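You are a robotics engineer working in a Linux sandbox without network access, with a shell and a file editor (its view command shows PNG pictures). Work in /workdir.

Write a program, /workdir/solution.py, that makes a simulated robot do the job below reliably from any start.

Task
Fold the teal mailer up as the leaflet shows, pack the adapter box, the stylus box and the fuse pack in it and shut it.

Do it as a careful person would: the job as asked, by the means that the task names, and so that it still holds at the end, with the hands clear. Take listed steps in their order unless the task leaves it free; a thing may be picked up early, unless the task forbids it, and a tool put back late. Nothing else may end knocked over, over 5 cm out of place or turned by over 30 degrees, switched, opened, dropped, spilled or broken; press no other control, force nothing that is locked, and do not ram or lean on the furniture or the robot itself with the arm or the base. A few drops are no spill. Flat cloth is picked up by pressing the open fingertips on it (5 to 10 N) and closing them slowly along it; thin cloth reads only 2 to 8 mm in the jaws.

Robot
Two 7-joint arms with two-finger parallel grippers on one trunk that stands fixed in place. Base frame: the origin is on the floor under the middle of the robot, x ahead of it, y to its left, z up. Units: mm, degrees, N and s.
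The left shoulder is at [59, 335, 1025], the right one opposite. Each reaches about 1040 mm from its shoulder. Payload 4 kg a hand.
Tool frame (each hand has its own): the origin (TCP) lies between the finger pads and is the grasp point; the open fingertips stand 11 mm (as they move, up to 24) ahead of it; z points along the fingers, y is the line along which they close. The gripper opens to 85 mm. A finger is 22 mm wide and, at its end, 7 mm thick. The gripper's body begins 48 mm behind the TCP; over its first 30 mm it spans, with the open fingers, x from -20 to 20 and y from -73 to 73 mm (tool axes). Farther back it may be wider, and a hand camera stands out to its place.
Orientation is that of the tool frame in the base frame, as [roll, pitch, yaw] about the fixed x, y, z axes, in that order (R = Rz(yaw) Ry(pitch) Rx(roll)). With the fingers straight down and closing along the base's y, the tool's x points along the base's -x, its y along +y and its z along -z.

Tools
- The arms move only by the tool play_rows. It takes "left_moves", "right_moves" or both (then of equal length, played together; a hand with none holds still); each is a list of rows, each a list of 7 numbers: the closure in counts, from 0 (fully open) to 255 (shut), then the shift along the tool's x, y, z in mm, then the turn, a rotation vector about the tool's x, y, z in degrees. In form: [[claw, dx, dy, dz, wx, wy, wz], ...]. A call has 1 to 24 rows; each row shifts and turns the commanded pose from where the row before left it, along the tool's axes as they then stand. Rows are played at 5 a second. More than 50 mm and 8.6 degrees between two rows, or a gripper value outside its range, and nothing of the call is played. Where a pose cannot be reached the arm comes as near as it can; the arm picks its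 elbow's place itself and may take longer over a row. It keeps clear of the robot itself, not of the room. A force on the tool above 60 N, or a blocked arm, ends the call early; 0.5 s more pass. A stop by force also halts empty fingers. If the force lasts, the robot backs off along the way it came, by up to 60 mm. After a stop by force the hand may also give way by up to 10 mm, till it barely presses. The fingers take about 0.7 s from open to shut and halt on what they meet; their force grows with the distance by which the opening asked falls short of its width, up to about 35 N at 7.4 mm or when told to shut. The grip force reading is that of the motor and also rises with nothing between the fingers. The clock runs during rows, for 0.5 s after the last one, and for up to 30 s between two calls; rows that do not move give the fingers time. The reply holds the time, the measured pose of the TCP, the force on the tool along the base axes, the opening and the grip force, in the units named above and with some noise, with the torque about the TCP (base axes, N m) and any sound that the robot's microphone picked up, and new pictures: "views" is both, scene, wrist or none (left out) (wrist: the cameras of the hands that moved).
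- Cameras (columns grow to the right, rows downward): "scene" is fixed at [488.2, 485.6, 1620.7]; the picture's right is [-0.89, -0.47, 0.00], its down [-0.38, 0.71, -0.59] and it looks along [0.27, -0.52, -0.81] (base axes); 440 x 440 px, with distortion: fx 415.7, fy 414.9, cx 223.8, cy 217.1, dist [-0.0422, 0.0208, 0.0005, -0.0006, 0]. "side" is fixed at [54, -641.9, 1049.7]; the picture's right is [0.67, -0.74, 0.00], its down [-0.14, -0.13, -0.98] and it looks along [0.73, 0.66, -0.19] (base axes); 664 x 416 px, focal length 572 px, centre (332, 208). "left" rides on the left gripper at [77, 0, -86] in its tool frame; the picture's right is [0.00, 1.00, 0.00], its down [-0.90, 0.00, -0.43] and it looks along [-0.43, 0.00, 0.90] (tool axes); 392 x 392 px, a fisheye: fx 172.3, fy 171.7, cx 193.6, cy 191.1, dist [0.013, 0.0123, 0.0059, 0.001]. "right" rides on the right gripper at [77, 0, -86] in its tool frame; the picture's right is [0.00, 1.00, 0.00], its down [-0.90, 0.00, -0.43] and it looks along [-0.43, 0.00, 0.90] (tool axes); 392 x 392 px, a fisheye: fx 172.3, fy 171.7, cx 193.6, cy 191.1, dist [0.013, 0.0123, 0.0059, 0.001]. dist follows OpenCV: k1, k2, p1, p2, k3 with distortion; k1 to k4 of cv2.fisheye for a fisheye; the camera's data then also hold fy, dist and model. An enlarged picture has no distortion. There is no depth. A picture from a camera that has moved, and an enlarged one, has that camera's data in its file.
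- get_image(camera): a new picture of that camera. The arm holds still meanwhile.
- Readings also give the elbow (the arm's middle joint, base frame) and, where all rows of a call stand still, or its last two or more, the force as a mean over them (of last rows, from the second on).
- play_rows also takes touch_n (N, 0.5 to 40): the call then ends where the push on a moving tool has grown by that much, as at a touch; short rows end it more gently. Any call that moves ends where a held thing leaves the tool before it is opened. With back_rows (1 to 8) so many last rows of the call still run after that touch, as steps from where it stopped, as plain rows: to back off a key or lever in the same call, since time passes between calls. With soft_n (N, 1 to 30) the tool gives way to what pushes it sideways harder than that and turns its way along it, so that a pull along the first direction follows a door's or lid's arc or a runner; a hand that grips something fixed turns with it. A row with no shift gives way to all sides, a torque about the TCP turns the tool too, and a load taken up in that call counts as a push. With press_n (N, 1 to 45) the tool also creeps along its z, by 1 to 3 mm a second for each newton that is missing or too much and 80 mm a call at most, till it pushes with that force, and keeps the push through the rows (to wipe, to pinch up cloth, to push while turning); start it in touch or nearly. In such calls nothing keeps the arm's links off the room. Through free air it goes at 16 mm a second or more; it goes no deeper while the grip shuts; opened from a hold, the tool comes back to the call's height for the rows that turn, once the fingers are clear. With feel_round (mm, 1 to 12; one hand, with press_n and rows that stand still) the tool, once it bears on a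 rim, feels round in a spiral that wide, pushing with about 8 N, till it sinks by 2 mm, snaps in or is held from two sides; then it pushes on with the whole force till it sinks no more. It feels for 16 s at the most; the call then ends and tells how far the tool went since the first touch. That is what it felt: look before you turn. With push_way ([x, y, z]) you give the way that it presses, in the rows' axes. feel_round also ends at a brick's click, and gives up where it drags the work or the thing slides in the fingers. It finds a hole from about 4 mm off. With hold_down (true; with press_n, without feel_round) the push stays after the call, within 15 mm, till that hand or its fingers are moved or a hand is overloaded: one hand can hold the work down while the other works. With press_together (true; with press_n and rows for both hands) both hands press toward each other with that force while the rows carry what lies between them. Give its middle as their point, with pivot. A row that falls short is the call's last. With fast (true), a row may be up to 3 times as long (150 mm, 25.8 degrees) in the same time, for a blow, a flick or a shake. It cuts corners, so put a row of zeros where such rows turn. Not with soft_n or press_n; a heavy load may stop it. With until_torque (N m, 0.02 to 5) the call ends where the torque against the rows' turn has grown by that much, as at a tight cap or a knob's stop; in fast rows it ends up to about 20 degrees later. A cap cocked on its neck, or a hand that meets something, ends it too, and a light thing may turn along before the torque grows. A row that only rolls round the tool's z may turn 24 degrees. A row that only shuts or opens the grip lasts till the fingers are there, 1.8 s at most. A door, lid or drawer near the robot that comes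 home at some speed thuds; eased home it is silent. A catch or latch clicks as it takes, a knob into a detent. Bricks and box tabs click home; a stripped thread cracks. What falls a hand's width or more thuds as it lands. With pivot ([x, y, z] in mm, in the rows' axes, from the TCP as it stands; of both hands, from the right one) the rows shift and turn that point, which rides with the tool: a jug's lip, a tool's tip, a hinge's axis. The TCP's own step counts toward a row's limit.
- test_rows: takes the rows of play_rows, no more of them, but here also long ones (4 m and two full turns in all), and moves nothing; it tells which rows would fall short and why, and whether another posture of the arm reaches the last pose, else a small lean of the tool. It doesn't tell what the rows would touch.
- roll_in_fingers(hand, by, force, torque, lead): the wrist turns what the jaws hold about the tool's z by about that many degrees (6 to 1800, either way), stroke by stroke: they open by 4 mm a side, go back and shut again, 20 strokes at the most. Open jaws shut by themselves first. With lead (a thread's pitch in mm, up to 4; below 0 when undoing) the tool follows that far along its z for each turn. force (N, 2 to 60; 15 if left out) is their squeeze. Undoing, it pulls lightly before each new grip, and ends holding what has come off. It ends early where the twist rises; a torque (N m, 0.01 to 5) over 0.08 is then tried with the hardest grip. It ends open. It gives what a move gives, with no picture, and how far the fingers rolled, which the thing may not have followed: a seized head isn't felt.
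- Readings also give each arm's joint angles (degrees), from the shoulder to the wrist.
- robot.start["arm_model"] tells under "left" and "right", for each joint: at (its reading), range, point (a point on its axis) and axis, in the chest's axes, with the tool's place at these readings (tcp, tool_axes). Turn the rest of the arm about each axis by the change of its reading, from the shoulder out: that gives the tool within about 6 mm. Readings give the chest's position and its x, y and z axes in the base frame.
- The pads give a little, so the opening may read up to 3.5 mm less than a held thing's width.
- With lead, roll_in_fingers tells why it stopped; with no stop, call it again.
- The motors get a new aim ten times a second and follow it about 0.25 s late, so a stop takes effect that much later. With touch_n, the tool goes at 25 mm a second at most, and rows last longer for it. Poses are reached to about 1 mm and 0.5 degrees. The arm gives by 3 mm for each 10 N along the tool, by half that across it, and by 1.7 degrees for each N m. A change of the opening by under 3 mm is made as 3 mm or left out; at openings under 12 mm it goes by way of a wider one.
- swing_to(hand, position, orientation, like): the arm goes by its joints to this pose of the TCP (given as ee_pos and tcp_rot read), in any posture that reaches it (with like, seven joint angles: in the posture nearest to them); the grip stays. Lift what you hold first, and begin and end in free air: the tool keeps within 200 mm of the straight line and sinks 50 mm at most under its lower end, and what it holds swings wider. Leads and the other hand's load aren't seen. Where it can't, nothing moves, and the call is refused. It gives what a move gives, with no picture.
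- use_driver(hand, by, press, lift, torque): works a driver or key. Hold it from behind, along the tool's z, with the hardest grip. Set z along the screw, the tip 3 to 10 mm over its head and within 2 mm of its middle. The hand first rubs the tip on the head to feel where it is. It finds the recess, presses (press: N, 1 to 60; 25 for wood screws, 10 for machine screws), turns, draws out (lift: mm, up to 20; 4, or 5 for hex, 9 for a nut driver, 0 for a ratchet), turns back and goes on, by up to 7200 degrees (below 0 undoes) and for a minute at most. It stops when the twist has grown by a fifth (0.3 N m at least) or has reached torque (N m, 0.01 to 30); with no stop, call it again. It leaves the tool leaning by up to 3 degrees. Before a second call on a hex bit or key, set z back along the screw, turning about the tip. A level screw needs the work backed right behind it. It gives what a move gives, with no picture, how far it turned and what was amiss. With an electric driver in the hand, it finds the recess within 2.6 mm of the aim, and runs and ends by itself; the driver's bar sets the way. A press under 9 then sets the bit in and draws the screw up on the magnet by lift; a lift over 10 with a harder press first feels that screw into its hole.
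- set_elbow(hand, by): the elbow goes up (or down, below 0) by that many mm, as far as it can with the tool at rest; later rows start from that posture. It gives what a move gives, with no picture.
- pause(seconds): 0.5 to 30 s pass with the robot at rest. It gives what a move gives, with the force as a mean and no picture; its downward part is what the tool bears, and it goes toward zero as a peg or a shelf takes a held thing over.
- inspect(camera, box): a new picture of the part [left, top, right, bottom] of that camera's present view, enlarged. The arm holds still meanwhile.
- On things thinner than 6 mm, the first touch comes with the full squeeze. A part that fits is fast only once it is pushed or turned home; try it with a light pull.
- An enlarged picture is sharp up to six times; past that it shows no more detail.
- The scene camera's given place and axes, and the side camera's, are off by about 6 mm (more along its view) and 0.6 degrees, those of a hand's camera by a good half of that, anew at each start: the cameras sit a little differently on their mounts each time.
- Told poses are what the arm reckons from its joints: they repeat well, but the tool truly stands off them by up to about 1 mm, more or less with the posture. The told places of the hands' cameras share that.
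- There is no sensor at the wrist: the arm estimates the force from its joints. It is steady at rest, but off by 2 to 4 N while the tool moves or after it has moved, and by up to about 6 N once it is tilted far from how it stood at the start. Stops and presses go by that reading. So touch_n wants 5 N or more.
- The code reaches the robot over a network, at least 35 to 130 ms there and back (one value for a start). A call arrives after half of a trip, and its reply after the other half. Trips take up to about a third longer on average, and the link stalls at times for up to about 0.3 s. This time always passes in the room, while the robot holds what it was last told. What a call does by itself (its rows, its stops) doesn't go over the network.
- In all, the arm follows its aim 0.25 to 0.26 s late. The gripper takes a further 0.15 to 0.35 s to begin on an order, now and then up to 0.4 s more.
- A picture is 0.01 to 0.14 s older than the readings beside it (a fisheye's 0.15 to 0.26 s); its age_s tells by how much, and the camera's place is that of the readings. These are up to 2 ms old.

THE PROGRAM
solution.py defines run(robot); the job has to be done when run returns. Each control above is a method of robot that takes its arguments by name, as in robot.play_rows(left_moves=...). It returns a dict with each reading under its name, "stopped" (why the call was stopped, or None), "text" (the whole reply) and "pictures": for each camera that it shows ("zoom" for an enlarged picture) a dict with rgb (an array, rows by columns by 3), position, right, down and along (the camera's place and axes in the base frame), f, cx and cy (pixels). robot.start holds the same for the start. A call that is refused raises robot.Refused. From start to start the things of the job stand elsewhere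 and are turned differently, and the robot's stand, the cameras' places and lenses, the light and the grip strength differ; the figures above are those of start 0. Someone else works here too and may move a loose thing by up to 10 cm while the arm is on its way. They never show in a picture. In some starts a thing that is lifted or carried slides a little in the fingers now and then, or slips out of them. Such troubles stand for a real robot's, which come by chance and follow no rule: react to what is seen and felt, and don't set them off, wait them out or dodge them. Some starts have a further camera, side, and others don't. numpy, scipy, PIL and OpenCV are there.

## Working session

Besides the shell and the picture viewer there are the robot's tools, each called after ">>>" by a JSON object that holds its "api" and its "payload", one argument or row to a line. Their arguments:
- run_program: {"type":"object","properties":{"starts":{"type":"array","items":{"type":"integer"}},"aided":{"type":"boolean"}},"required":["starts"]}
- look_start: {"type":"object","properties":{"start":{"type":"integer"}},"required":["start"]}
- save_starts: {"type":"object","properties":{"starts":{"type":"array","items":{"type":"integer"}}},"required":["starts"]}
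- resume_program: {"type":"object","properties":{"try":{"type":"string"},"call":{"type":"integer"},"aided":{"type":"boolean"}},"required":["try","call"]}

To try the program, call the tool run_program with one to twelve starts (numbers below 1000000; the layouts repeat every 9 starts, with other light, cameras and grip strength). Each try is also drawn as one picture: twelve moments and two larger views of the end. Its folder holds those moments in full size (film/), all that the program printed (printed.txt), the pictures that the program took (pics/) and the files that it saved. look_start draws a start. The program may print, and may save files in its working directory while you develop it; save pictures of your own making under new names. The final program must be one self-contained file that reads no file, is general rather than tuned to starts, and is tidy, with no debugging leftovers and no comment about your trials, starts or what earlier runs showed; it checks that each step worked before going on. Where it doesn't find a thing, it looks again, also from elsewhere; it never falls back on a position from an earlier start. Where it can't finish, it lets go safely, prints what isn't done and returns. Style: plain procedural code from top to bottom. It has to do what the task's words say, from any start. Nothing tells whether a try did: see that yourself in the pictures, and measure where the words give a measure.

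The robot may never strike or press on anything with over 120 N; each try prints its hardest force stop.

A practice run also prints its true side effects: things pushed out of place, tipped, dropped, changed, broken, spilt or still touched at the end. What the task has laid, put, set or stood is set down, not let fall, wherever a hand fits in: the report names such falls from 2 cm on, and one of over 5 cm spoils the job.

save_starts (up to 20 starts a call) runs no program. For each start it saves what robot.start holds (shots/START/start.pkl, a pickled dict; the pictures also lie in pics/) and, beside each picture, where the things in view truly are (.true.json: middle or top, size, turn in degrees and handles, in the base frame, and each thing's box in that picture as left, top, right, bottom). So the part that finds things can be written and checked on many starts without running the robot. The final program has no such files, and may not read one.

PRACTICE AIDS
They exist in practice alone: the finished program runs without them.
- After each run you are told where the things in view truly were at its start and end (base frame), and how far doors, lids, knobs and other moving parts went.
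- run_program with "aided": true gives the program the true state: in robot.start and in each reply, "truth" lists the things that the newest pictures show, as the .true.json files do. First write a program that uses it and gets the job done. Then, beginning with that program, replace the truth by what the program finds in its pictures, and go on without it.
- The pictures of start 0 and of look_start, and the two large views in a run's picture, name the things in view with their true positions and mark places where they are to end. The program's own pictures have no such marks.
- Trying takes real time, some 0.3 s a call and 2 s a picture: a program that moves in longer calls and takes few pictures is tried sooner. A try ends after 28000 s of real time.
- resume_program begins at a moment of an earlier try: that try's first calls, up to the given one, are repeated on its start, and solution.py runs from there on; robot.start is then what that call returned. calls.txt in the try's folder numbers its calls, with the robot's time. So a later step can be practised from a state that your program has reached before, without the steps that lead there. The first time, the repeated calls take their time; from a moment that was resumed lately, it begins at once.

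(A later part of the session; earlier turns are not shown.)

>>> {"api": "run_program", "payload": {
  "starts": [4],
  "aided": true
}}

```text
start 4: the program ran to its end; ended at 94 s after 39 calls; force stops 0; side effects: post box right back ear is still touched; post box right side is still touched; post box right roll is still touched; picture: runs/029_start4/film.png
truly, at the start (base frame, mm): teal mailer middle [612.0, 42.0, 741.0], turned -80.0 degrees; adapter box middle [686.0, 264.0, 748.0], turned -105.0 degrees; teal mailer inside top [616.0, 43.0, 743.0], turned -80.0 degrees; stylus box middle [774.0, 272.0, 748.0], turned -94.0 degrees; fuse pack middle [736.0, -339.0, 748.0], turned -124.0 degrees; teal mailer right front ear middle [550.0, -82.0, 741.0], turned to -0.0 degrees (shut 90.0, open 0.0); teal mailer right wall top middle [639.0, -115.0, 741.0], turned to -0.0 degrees (shut 90.0, open 0.0); teal mailer left inner wall middle [579.0, 233.0, 741.0], turned to -0.0 degrees (shut 90.0, open 0.0); teal mailer right outer wall middle [633.0, -81.0, 741.0], turned to -0.0 degrees (shut 90.0, open 0.0); teal mailer left front ear middle [512.0, 139.0, 741.0], turned to -0.0 degrees (shut 90.0, open 0.0); teal mailer right inner wall middle [645.0, -149.0, 741.0], turned to -0.0 degrees (shut 90.0, open 0.0); teal mailer left wall top middle [585.0, 200.0, 741.0], turned to -0.0 degrees (shut 90.0, open 0.0); teal mailer left outer wall middle [591.0, 166.0, 741.0], turned to -0.0 degrees (shut 90.0, open 0.0); teal mailer front wall middle [530.0, 28.0, 741.0], turned to 0.0 degrees (shut 90.0, open 0.0); teal mailer right back ear middle [711.0, -55.0, 741.0], turned to 0.0 degrees (shut 90.0, open 0.0); teal mailer left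 back ear middle [673.0, 167.0, 741.0], turned to 0.0 degrees (shut 90.0, open 0.0)
truly, at the end (base frame, mm): teal mailer middle [630.0, 42.0, 745.0], turned -88.0 degrees; adapter box middle [686.0, 265.0, 748.0], turned -105.0 degrees; teal mailer inside top [634.0, 42.0, 746.0], turned -88.0 degrees; stylus box middle [774.0, 272.0, 748.0], turned -94.0 degrees; fuse pack middle [736.0, -339.0, 748.0], turned -124.0 degrees; teal mailer right wall top middle [635.0, -118.0, 741.0], turned to 1.5 degrees (shut 90.0, open 0.0); teal mailer right outer wall middle [634.0, -83.0, 741.0], turned to 1.7 degrees (shut 90.0, open 0.0); teal mailer right inner wall middle [636.0, -151.0, 742.0], turned to -0.0 degrees (shut 90.0, open 0.0); teal mailer right back ear middle [684.0, -68.0, 772.0], turned to 20.3 degrees (shut 90.0, open 0.0); teal mailer right front ear middle [574.0, -73.0, 770.0], turned to -0.7 degrees (shut 90.0, open 0.0); teal mailer right lid wing middle [709.0, -64.0, 851.0], turned to 0.2 degrees (shut 90.0, open 0.0); teal mailer front wall middle [570.0, 39.0, 775.0], turned to 75.0 degrees (shut 90.0, open 0.0); teal mailer left front ear middle [567.0, 152.0, 777.0], turned to -1.4 degrees (shut 90.0, open 0.0); teal mailer back wall middle [688.0, 43.0, 775.0], turned to 76.9 degrees (shut 90.0, open 0.0); teal mailer lid middle [706.0, 41.0, 855.0], turned to 0.6 degrees (shut 90.0, open 0.0); teal mailer left outer wall middle [626.0, 167.0, 750.0], turned to 2.6 degrees (shut 90.0, open 0.0)
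truly, parts that move: teal mailer right front ear turns from 90 (shut) to 0 (open) degrees: -0 at the start, -10 to 3.1 on the way, -0.7 at the end; teal mailer right wall top turns from 90 (shut) to 0 (open) degrees: -0 at the start, -0 to 2.8 on the way, 1.5 at the end; teal mailer left inner wall turns from 90 (shut) to 0 (open) degrees: -0 at the start, -0 to -0 on the way, -0 at the end; teal mailer right outer wall turns from 90 (shut) to 0 (open) degrees: -0 at the start, -0.2 to 7.6 on the way, 1.7 at the end; teal mailer left front ear turns from 90 (shut) to 0 (open) degrees: -0 at the start, -10.5 to -0 on the way, -1.4 at the end; teal mailer right inner wall turns from 90 (shut) to 0 (open) degrees: -0 at the start, -0 to -0 on the way, -0 at the end; teal mailer left wall top turns from 90 (shut) to 0 (open) degrees: -0 at the start, -0 to -0 on the way, 0 at the end; teal mailer left outer wall turns from 90 (shut) to 0 (open) degrees: -0 at the start, -0.3 to 6.9 on the way, 2.6 at the end
.3  2. ] -79.0 0
#21 [back] t=50.9 l: [ 99.9  85.7 125.7] err [1.4 0.7 1.4] 0.2 F [2.3 3.7 4.4] w 3.3 | 86.1 5.5 45.2 | [-0.8  1.2  3. ] -79.0 1
#22 [off] t=53.2 l: [ 44.7  87.8 149.6] err [ 0.7 -0.3  0. ] 0.4 F [0.3 1.9 2.8] w 44.9 | 48.7 0.7 34.0 | [-0.8  1.2  2. ] -79.0 0
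swing left [-37  64 -30  83 -59  45  40] 
#24 [under] t=61.7 l: [168.5  85.8  52.4] err [0.4 1.4 0.1] 0.1 F [-0.8  1.6  3.4] w 0.0 | 30.5 -0.3 0.1 64.3 | [ 1.  -0.2  5. ] -79.0 2
#25 [80] t=64.5 l: [76.9 75.5 55.7] err [2.1 1.7 0.3] 0.4 F [2.6 1.4 0.8] w 0.0 | 81.1 -0.2 1.2 48.9 | [ 1.  -0.2  3. ] -79.0 1
#26 [138] t=66.9 l: [34.4 34.2 58.8] err [2.5 1.2 1.5] 0.3 F [ 5.  -1.1  3.1] w 0.0 | 133.0 1.2 0.1 48.7 | [ 1.  -0.2  2. ] -79.0 0
#27 [158] t=67.8 l: [29.4 34.3 53.9] err [6.7 2.1 9.8] 1.1 F [ 5.9  1.6 13.2] w 0.0 | 139.9 1.2 -4.6 48.7 | [ 1.  -0.2  1. ] -79.0 0
#28 [168] t=68.8 l: [27.5 34.5 51.6] err [ 7.6  2.5 15.2] 1.2 F [ 5.4  3.5 22. ] w 0.0 | 143.4 1.2 -11.9 48.7 | [ 1.  -0.2  1. ] -79.0 0
#29 [178] t=69.8 l: [26.5 34.2 48.6] err [ 8.1  2.3 20.3] 1.3 F [ 4.7  5.1 29.6] w 0.0 | 146.8 1.2 -20.2 48.7 | [ 1.  -0.2  1. ] -79.0 0
#30 [rel] t=73.7 l: [ 99.5 188.7 106. ] err [ 0.1 -0.6 -0.4] 0.1 F [-0.2 -1.1  2.1] w 0.0 | 146.8 1.2 -7.8 48.7 | [ 1.  -0.2  2. ] -79.0 0
swing left [ 45  34 -25 126  86  57 120] 
#32 [under] t=83.4 l: [-131.4   60.1  -10.8] err [-6.  -1.1 -1. ] 0.6 F [-10.7   2.2   7.2] w 0.0 | 0.0 0.0 | [0. 0. 2.] -80.0 0
#33 [up] t=84.9 l: [-128.1   60.9   24.9] err [-3.   0.3 -2.3] 0.5 F [-5.   1.   1.4] w 0.0 | 4.7 0.0 | [ 2.9 -0.6 12. ] -80.0 6
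#34 [138] t=88.5 l: [-34.6 -17.9  57.1] err [-3.3  1.5 -3.1] 0.6 F [-6.1  1.9  0.5] w 0.0 | 105.8 0.0 | [29.3 -6.7 14. ] -88.0 8
#35 [158] t=89.5 l: [-22.  -18.7  46.7] err [-1.5  1.1 -0.3] 0.4 F [-5.5  2.8  3.8] w 0.0 | 130.6 -1.3 | [29.4 -5.7  6. ] -88.0 3
#36 [168] t=90.5 l: [-18.1 -18.3  41.4] err [-1.3  1.5  2.3] 0.3 F [-7.5  4.2  6.5] w 0.0 | 139.0 -8.1 | [29.4 -5.7  2. ] -88.0 0
#37 [178] t=91.5 l: [-17.1 -18.5  39.4] err [-2.5  1.1  8.6] 0.4 F [-10.8   6.5  17.9] w 0.0 | 142.1 -10.5 | [29.4 -5.7  1. ] -88.0 0
#38 [rel] t=94.2 l: [-117.3   60.4  106.8] err [-0.2  0.4 -0.4] 0.2 F [-0.2 -0.3  1.3] w 0.0 | 75.0 -1.4 | [29.4 -5.7  5. ] -88.0 2
  angles walls {'back wall': 77, 'front wall': 75, 'left back ear': -8, 'left front ear': -1, 'left lid wing': 49, 'left outer wall': 3, 'lid': 1, 'right back ear': 20, 'right front ear': -1, 'right outer wall': 2, 'right wall top': 2} base [29.4 -5.7  5. ] -88.0 2
calls 39 real 209
```

```bash
cd /workdir; ls; cat lib.py
```

```text
e1.py
e10.py
e11.py
e2.py
e3.py
e4.py
e5.py
e6.py
e7.py
e8.py
e9.py
grid.py
lib.py
mk.py
mont.py
pics
rect.py
runs
shots
solution.py
st1.py
start0
tools_sheet.py
v
import numpy as np, cv2, pickle
from PIL import Image
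from scipy.spatial.transform import Rotation as Rot, Slerp
np.set_printoptions(precision=1,suppress=True,linewidth=200)
S={}
HANDS=('left','right')
def init(robot):
    S['robot']=robot; S['last']=robot.start; S['truth']={}
    S['cmd']={h:meas(h) for h in HANDS}
    S['claw']={h:float(np.clip(round((85.2-robot.start[h+'_grip_width'])*3),0,255)) for h in HANDS}
    note(robot.start)
def note(r):
    for t in r.get('truth') or []:
        S['truth'][t['name'].replace('teal mailer ','')]=t
    if 'left_ee_pos' in r or 'right_ee_pos' in r:
        S['last']={**S['last'],**r}
    return r
def meas(h):
    r=S['last']
    return np.array(r[h+'_ee_pos'],float),Rot.from_euler('xyz',r[h+'_tcp_rot'],degrees=True).as_matrix()
def force(h): return np.array(S['last'][h+'_ft_force'],float)
def unit(v):
    v=np.array(v,float); return v/np.linalg.norm(v)
def rot(axis,deg): return Rot.from_rotvec(unit(axis)*np.radians(deg)).as_matrix()
def frame(z,y):
    z=unit(z); y=unit(np.array(y,float)-z*np.dot(y,z)); return np.column_stack([np.cross(y,z),y,z])
def steps(a,b,mm=45,deg=8):
    d=np.linalg.norm(b[0]-a[0]); w=Rot.from_matrix(a[1].T@b[1]).as_rotvec()
    return max(1,int(np.ceil(max(d/mm,np.degrees(np.linalg.norm(w))/deg)-1e-6)))
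def between(a,b,t):
    w=Rot.from_matrix(a[1].T@b[1]).as_rotvec()
    return a[0]+(b[0]-a[0])*t,a[1]@Rot.from_rotvec(w*t).as_matrix()
def row(a,b,claw):
    return [float(claw)]+[float(x) for x in a[1].T@(b[0]-a[0])]+[float(x) for x in np.degrees(Rot.from_matrix(a[1].T@b[1]).as_rotvec())]
def go(left=None,right=None,mm=45,deg=8,tag=None,**opt):
    """each hand: list of (p,R) or (p,R,claw) in the base frame; equal lengths"""
    way={h:(w if isinstance(w,list) else [w]) for h,w in (('left',left),('right',right)) if w is not None}
    n=max(len(w) for w in way.values())
    rows={h:[] for h in way}; poses={h:[] for h in way}
    at={h:S['cmd'][h] for h in way}
    for i in range(n):
        to={h:way[h][min(i,len(way[h])-1)] for h in way}
        to={h:(np.array(t[0],float),t[1])+tuple(t[2:]) for h,t in to.items()}
        k=max(steps(at[h],to[h],mm,deg) for h in way)
        for h in way:
            if len(to[h])>2: S['claw'][h]=to[h][2]
            a=at[h]
            for j in range(1,k+1):
                b=between(at[h],to[h],j/k); rows[h].append(row(a,b,S['claw'][h])); poses[h].append(b); a=b
            at[h]=a
    N=len(next(iter(rows.values())))
    for i in range(0,N,24):
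        r=note(S['robot'].play_rows(**{h+'_moves':rows[h][i:i+24] for h in way},**opt))
        for h in way: S['cmd'][h]=poses[h][min(i+24,N)-1]
        short=[k+str(r[k]) for k in r if 'out of reach' in k]
        if short: print('SHORT',short,[r[h+'_joint angles'] for h in way])
        if r['stopped'] or short:
            for h in way: S['cmd'][h]=meas(h)
            break
    if tag is not None or r['stopped']: show(tag,way,r)
    return r
def show(tag,hands=HANDS,r=None):
    s=f"#{S["robot"].n} [{tag}] t={S['last']['clock']}"
    for h in hands:
        p,R=meas(h); c=S['cmd'][h]
        q=loc(p) if 'O' in S else p
        f=S['M'].T@force(h) if 'O' in S else force(h)
        s+=f" {h[0]}: {q} err {p-c[0]} {np.degrees(Rot.from_matrix(R.T@c[1]).magnitude()):.1f} F {f} w {S['last'][h+'_grip_width']}"
    if r is not None:
        if r['stopped']: s+=' STOP '+str(r['stopped'])
        for k in r:
            if not (k.startswith(('left_','right_','chest','left joints','right joints')) or k in ('stopped','text','clock','truth','pictures')): s+=f' <{k}={r[k]}>'
    if 'watch' in S and 'O' in S: s+=' | '+' '.join(f'{ang(n)}' for n in S['watch'])+' | '+base()
    print(s)
def true_frame():
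    T=S['truth']; m=T['teal mailer']
    a=np.array(T['left inner wall']['centre'])-T['right inner wall']['centre'] if 'left inner wall' in T and 'right inner wall' in T and abs(T['left outer wall']['now'])<1 and abs(T['right outer wall']['now'])<1 and abs(T['left inner wall']['now'])<1 and abs(T['right inner wall']['now'])<1 else None
    yaw=np.degrees(np.arctan2(a[1],a[0]))-90 if a is not None else (m['yaw']+180)%180-90
    S['O']=np.array([m['centre'][0],m['centre'][1],740.]); S['M']=rot([0,0,1],yaw)
    print('frame',S['O'],round(yaw,2))
def W(p): return S['O']+S['M']@np.array(p,float)
def loc(p): return S['M'].T@(np.array(p,float)-S['O'])
TIP=24.
def P(tip,z,y,claw=None,ahead=TIP):
    """pose from the fingertips' middle, all in the mailer's frame"""
    R=S['M']@frame(z,y); p=W(tip)-R[:,2]*ahead
    return (p,R) if claw is None else (p,R,claw)
def angles(tag=''):
    T=S['truth']
    print('  angles',tag,{n:round(t['now']) for n,t in sorted(T.items()) if 'now' in t and abs(t['now'])>0.5},'base',loc(T['teal mailer']['centre']),T['teal mailer']['yaw'],T['teal mailer'].get('tilt'))
def project(c,X):
    X=np.atleast_2d(np.array(X,float))-np.array(c['position'])
    x,y,z=X@np.array(c['right']),X@np.array(c['down']),X@np.array(c['along'])
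    m=c.get('model'); d=c.get('dist')
    if m=='fisheye':
        r=np.hypot(x,y)+1e-9; t=np.arctan2(r,z); t2=t*t
        k=t*(1+t2*(d[0]+t2*(d[1]+t2*(d[2]+t2*d[3]))))/r; a,b=x*k,y*k
    else:
        z=np.maximum(z,1e-3); a,b=x/z,y/z
        if d is not None:
            r2=np.minimum(a*a+b*b,4); k=1+r2*(d[0]+r2*(d[1]+r2*d[4]))
            a,b=a*k+2*d[2]*a*b+d[3]*(r2+2*a*a),b*k+d[2]*(r2+2*b*b)+2*d[3]*a*b
    return np.column_stack([c['cx']+c['f']*a,c['cy']+c.get('fy',c['f'])*b])
def snap(name,cam='side',at=(0,0,40),rad=130):
    c=S.setdefault('cams',{}).get(cam) or S['robot'].start['pictures'].get(cam)
    if c is None or cam in HANDS:
        c=note(S['robot'].get_image(camera=cam))['pictures'][cam]
    if cam not in HANDS: S['cams'][cam]=c
    X=W(at); u,v=project(c,X)[0]; k=c['f']*rad/np.linalg.norm(X-c['position'])
    H,Wd=c['rgb'].shape[:2]; kx=k*Wd/H
    box=[int(max(0,u-kx)),int(max(0,v-k)),int(min(Wd,u+kx)),int(min(H,v+k))]
    r=note(S['robot'].inspect(camera=cam,box=box)); p=r['pictures']['zoom']
    S['n']=S.get('n',0)+1
    if p['rgb'].any(): Image.fromarray(p['rgb']).save(f"s{S['n']:02d}_{name}.png")
    if r.get('truth'): angles(name)
    return p
def axrot(a,t):
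    K=np.array([[0,-a[2],a[1]],[a[2],0,-a[0]],[-a[1],a[0],0]]); return np.eye(3)+np.sin(t)*K+(1-np.cos(t))*K@K
def fk(h,q,st=None):
    st=st or S['robot'].start
    m=st['arm_model'][h]; R=np.eye(3); t=np.array(st['chest position'],float); pts=[]; axs=[]
    for i in range(7):
        a=unit(m['axis'][i]); c=np.array(m['point'][i])
        pts.append(R@c+t); axs.append(R@a)
        Q=axrot(a,np.radians(q[i]-m['at'][i])); t=t+R@(c-Q@c); R=R@Q
    return R@np.array(m['tcp'])+t,R@np.array(m['tool_axes']).T,np.array(pts),np.array(axs)
def ik(h,p,R,q0,st=None,pull=None,n=60):
    q=np.array(q0,float)
    for i in range(n):
        x,Q,pts,axs=fk(h,q,st)
        e=np.r_[(p-x)/300,Rot.from_matrix(R@Q.T).as_rotvec()]
        J=np.vstack([np.cross(axs,x-pts).T/300,axs.T])
        Ji=J.T@np.linalg.inv(J@J.T+1e-4*np.eye(6))
        d=Ji@e
        if pull is not None and i<n-6: d+=(np.eye(7)-Ji@J)@pull(q,pts,axs)
        d*=min(1,0.3/(np.abs(d).max()+1e-9)); q+=np.degrees(d)
        if np.abs(d).max()<1e-4 and (pull is None): break
    return (q+180)%360-180,np.linalg.norm(e)
def posture(h,p,R,q3=-25,st=None):
    best=None
    sg=1 if h=='left' else -1
    az=-sg*np.degrees(np.arctan2(p[1]-R[1,2]*300-sg*335,p[0]-R[0,2]*300-60))
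    def pull(q,pts,axs):
        g=np.zeros(7); g[2]=np.radians(q3-q[2])*0.7; return g
    for q5,q6 in ((0,50),(70,60),(-70,60),(0,-40),(140,40),(-140,40)):
        q=np.array([az-15,45,q3,85,q5,q6,0.])
        Q=fk(h,q,st)[1]
        x=Q.T@R[:,0]; q[6]=sg*np.degrees(np.arctan2(x[1],x[0]))
        q,e=ik(h,p,R,q,st,pull,30)
        lim=np.array([175,126,175,145,175,117,175.])
        c=e*1e4+np.sum(np.maximum(0,np.abs(q)-lim+25)**2)*0.05+(100 if q[3]<2 else 0)+abs(q[4])*0.05+(5 if q[5]<0 else 0)
        if best is None or c<best[0]: best=(c,q,e)
    return best[1]
def swing(h,pose,q3=-25,tag=None):
    q=posture(h,pose[0],pose[1],q3)
    r=note(S['robot'].swing_to(hand=h,position=[float(x) for x in pose[0]],orientation=[float(x) for x in Rot.from_matrix(pose[1]).as_euler('xyz',degrees=True)],like=[float(x) for x in q]))
    S['cmd'][h]=(np.array(pose[0],float),pose[1])
    print('swing',h,np.round(r[h+'_joint angles']).astype(int),'' if np.abs(q-r[h+'_joint angles']).max()<25 else f'WANTED {q}')
    return r
import time, copy, base64, os, builtins, zlib
RESUME=None
QUIET=[False]
def print(*a,**k):
    if not QUIET[0]: builtins.print(*a,**k)
class Proxy:
    def __init__(s,r):
        s.r=r; s.Refused=r.Refused; s.start=r.start; s.n=0; s.log=[]; s.old=[]
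        if RESUME:
            s.start,s.old=pickle.loads(zlib.decompress(base64.b64decode(RESUME))); QUIET[0]=True
    def __getattr__(s,k):
        f=getattr(s.r,k)
        def g(**a):
            if s.n<len(s.old):
                k0,a0,r=s.old[s.n]
                if k0!=k or repr(a0)!=repr(a): builtins.print('REPLAY DIFFERS at',s.n+1,k0,k)
                if s.n==len(s.old)-1: QUIET[0]=False
            else: r=f(**a)
            s.n+=1; s.log.append((k,a,r)); return r
        return g
def slim(r,keep):
    r=dict(r)
    if not keep and r.get('pictures'): r['pictures']={n:{**p,'rgb':np.zeros_like(p['rgb'])} for n,p in r['pictures'].items()}
    return r
def run(robot):
    t0=time.time()
    px=Proxy(robot); init(px)
    try: main(px)
    finally:
        open('states.pkl','wb').write(zlib.compress(pickle.dumps((px.start,[(k,a,slim(r,k!='inspect')) for k,a,r in px.log]))))
        builtins.print('calls',px.n,'real',round(time.time()-t0))
def ang(n): return S['truth'][n]['now'] if n in S['truth'] else None

def AH(w): return 11+(np.sqrt(57.15**2-(w/2-4.9)**2)-43.0)*13.3/13.9
def PF(pt,z,y,claw,width,side):
    """pose with the tip of the pad face of finger `side` (+1/-1 along tool y) at pt"""
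    R=S['M']@frame(z,y); ahead=AH(width); p=W(pt)-R[:,2]*ahead-R[:,1]*side*width/2
    return (p,R,claw)
def base(): 
    m=S['truth']['teal mailer']; return f"{loc(m['centre'])} {m['yaw']} {m.get('tilt')}"
DN=np.array([0,0,-1.])
def hold(h,n=25,tag='hold',rows=5):
    return go(**{h:[S['cmd'][h]]*rows},press_n=n,push_way=list(map(float,S['cmd'][h][1].T@DN)),hold_down=True,tag=tag)

U=np.array([1.,0,0]); V=np.array([0,1.,0]); UP=np.array([0,0,1.])
def HAND(s): return 'left' if s>0 else 'right'
def claw_for(w): return float(np.clip(255-3*w,0,255))
def aim(az,lean):
    """tool z and x: z leans from straight down toward azimuth az; x is on the upper side"""
    a,l=np.radians(az),np.radians(lean); h=np.array([np.cos(a),np.sin(a),0])
    return h*np.sin(l)+DN*np.cos(l),h*np.cos(l)+UP*np.sin(l)
def Q(pt,z,x,w,finger=None,edge=None,claw=None):
    """pose in the mailer frame; pt = middle of the fingertips, or of the pad on the side `finger`, or its corner toward `edge`"""
    z=unit(z); x=unit(np.array(x,float)-z*np.dot(x,z)); y=np.cross(z,x)
    p=np.array(pt,float)-z*AH(w)
    if finger is not None: p=p-y*np.sign(y@finger)*w/2
    if edge is not None: p=p-x*np.sign(x@edge)*11
    return W(p),S['M']@np.column_stack([x,y,z]),claw_for(w) if claw is None else claw
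def do(h,way,**k): return go(**{h:way},**k)
def holdpose(u,v,az,lean,zz,w=85):
    z,x=aim(az,lean); return Q([u,v,zz],z,x,w,edge=DN if lean>0.5 else None)
def press(h,u,v,az,lean,w=85,n=25):
    do(h,[holdpose(u,v,az,lean,25,w),holdpose(u,v,az,lean,8,w)])
    do(h,[holdpose(u,v,az,lean,2,w)],mm=3)
    return hold(h,n)
def lift_off(h,dz=25):
    p,R=meas(h); S['cmd'][h]=(p,R); return do(h,[(p+[0,0,dz],R)])
def arc(deg): return np.cos(np.radians(deg)),np.sin(np.radians(deg))
def lag(h,way):
    return float((S['cmd'][h][0]-meas(h)[0])@(S['M']@way))
def edge_lift(h,mk,way,L,top=55,z0=-0.3):
    """mk(d,z): pose with the pad d mm past the edge (along way) at height z"""
    do(h,[mk(-9,20),mk(-7,6)])
    do(h,[mk(-5,z0)]*2,mm=3)
    d=8
    for i in range(4):
        do(h,[mk(d,z0)],mm=3,tag='in')
        c=lag(h,way)
        if c>4.3: break
        d+=max(2,2*(5-c))
    at=lambda t,k=1,up=0:mk(d-(1-k)*min(d,c+2)+L-L*arc(t)[0]-1.5*arc(t)[1],z0+L*arc(t)[1]+up)
    do(h,[at(t) for t in (3,6,10,14,19,25)]+[at(32,.9),at(40,.75),at(48,.6),at(top,.45)],tag='lift')
    do(h,[at(top,-0.6,8)])
```

```bash
cd /workdir; cat st1.py; cat mk.py; cat mont.py; ls runs v
```

```text
def refit():
    m=S['truth']['teal mailer']; T=S['truth']
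    ax=[(np.degrees(np.arctan2(t['axis'][1],t['axis'][0]))+(90 if n in('front wall','back wall') else 0)+90)%180-90 for n,t in T.items() if n in('front wall','back wall','left outer wall','right outer wall')]
    S['O']=np.array([m['centre'][0],m['centre'][1],740.]); S['M']=rot([0,0,1],(m['yaw']+180)%180-90)
def about(pose,point,axis,deg):
    Rr=rot(S['M']@axis,deg); c=W(point)
    return (c+Rr@(pose[0]-c),Rr@pose[1])+tuple(pose[2:])
def wing_lift(s):
    a,b=HAND(s),HAND(-s); S['watch']=[a+' lid wing','lid','back wall']
    z,x=aim(0,15); Rr=rot(U,-3*s); z,x=Rr@z,Rr@x
    pad=lambda v,h,w=85,claw=None:Q([173,s*v,h],z,x,w,finger=s*V,edge=DN,claw=claw)
    swing(b,holdpose(165,-40*s,55*s,40,120))
    swing(a,pad(145,120))
    press(b,165,-40*s,55*s,40,n=35)
    refit()
    edge_lift(a,lambda d,h:pad(135-d,h),-s*V,53.5)
    way=lambda t,over,drop:pad(81.5+53.5*arc(t)[0]+1.5*arc(t)[1]-over,-0.5+53.5*arc(t)[1]-drop)
    do(a,[pad(142,35),pad(140,2)],tag='relax')
    do(a,[way(15,2,12),way(20,2,13),way(27,2,13),way(35,2,14),way(45,1,16),way(55,0,20),way(70,0,28),pad(90,20),pad(85,18)],tag='90')
    do(a,[pad(85,18,60)]*2+[pad(85,18,35)]*2+[pad(85,18,12)]*2+[pad(83,18,3,255)]*4,tag='pinch')
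    lift_off(b,30)
def pull(s,dx):
    a=HAND(s); p,R=S['cmd'][a]
    do(a,[(p+[-dx,0,0],R)],mm=8,tag='pull'); refit()
def lid_raise(s):
    a,b=HAND(s),HAND(-s)
    do(b,[holdpose(0,-148*s,90*s,45,60)])
    press(b,0,-148*s,90*s,45,n=40); refit()
    p0=S['cmd'][a]
    do(a,[about(p0,[51.5,0,1.5],-V,t) for t in np.arange(6,91,6)],tag='roll')
    do(a,[about(p0,[51.5,0,1.5],-V,t) for t in np.arange(82,49,-8)],tag='back')
    p,R=S['cmd'][a]
    do(a,[(p,R,120)]*3+[(p-R[:,2]*60,R,120)],tag='off')
def side(s,psi,e):
    c,sn=arc(psi); ce,se=arc(e)
    return np.array([sn*ce,-s*c*ce,-se]),np.array([c,s*sn,0])
def back_push(s):
    a=HAND(s); S['watch']=['back wall','lid',a+' back ear',a+' lid wing']; refit()
    at=lambda u,v,h,psi,e:Q([u,s*v,h],*side(s,psi,e),0,edge=-U)
    swing(a,at(160,190,110,20,25))
    do(a,[at(165,160,48,20,25),at(165,60,42,20,25)],tag='under')
    do(a,[at(110,58,42,8,25),at(80,55,42,-5,25),at(60,55,44,-10,28)],mm=10,tag='80')
    def on(t,r=47):
        c,sn=arc(t); return at(51.5+r*c+2.5*sn,55-35*np.clip((t-90)/30,0,1),1.5+r*sn-2.5*c+4*np.clip((t-90)/50,0,1),-10,28+22*np.clip((t-90)/30,0,1))
    do(a,[on(t) for t in range(90,139,6)],tag='138')
    for t in (158,168,178): do(a,[on(t-5),on(t)],tag=str(t))
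    do(a,[on(t) for t in range(168,87,-10)]+[at(80,55,44,-10,28),at(85,170,95,-10,28)],tag='rel')
def front_wall(s,v0):
    a=HAND(s); S['watch']=['front wall',a+' front ear']; refit()
    def stick(u,h,v=v0,lean=45):
        z,x=aim(0,lean); return Q([u,v,h],z,s*V,0)
    swing(a,stick(-150,120))
    def on(t,r=49):
        c,sn=arc(t); return stick(-51.5-r*c-6.5*sn,1.5+r*sn-6.5*c,v0+(-20*s-v0)*np.clip((t-60)/50,0,1),45-15*np.clip((t-90)/40,0,1))
    do(a,[stick(-150,-25),stick(-108,-27)],tag='under')
    do(a,[stick(-108,10)],mm=8,tag='up')
    do(a,[on(t) for t in range(26,139,8)],tag='138')
    for t in (158,168,178): do(a,[on(t-5),on(t)],tag=str(t))
    do(a,[on(t) for t in range(168,69,-11)]+[stick(-100,90)],tag='rel')
def stage1(s):
    true_frame()
    wing_lift(s)
    pull(s,16)
    lid_raise(s)
    back_push(s)
    front_wall(s,60)
    snap('walls',cam='scene',at=(0,0,60),rad=220)
def main(robot):
    stage1(1)
#!/usr/bin/env python3
import sys,pickle,base64,glob,zlib
src=open('/workdir/lib.py').read()
for a in sys.argv[1:]:
    if a.endswith('.py'): src+=open('/workdir/'+a).read()
    else:
        t,c=a.split(':'); d=glob.glob(f'/workdir/runs/{int(t):03d}_*')[0]
        st,log=pickle.loads(zlib.decompress(open(d+'/states.pkl','rb').read()))
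        src=src.replace('RESUME=None','RESUME='+repr(base64.b64encode(zlib.compress(pickle.dumps((st,log[:int(c)]))))))
        print(d,c,len(src))
open('/workdir/solution.py','w').write(src)
import sys,glob,os
from PIL import Image, ImageDraw
d=sys.argv[1] if len(sys.argv)>1 and sys.argv[1]!='-' else sorted(glob.glob('/workdir/runs/*'),key=lambda p:int(os.path.basename(p).split('_')[0]))[-1]
if d.isdigit(): d=glob.glob(f'/workdir/runs/{int(d):03d}_*')[0]
fs=sorted(glob.glob(d+'/s[0-9][0-9]_*.png'))
if len(sys.argv)>2: fs=eval('fs['+sys.argv[2]+']')
n=len(fs); c=1 if n==1 else 2 if n<=4 else 3 if n<=12 else 4
ims=[Image.open(f) for f in fs]
H=416 if n<=4 else 300 if n<=12 else 250
ims=[i.resize((int(i.width*H/i.height),H),Image.LANCZOS) for i in ims]
Wd=max(i.width for i in ims)
out=Image.new('RGB',(Wd*c,H*((n+c-1)//c)))
for k,(i,f) in enumerate(zip(ims,fs)):
    ImageDraw.Draw(i).text((3,3),os.path.basename(f)[:-4],fill=(255,255,0)); out.paste(i,(k%c*Wd,k//c*H))
out.save('/workdir/v/m.png'); print(d,n)
runs:
002_start4
003_start3
004_start3
005_start3
006_start4
007_start4
008_start4
009_start4
010_start4
011_start4
012_start4
013_start4
014_start2
015_start4
016_start4
017_start4
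018_start4
019_start4
020_start4
021_start4
022_start4
023_start4
024_start4
025_start4
026_start4
027_start4
028_start4
029_start4

v:
grip.png
leaf.png
m.png
raw.png
rect.png
sheet_left.png
sheet_right.png
sheet_scene.png
sheet_side.png
```

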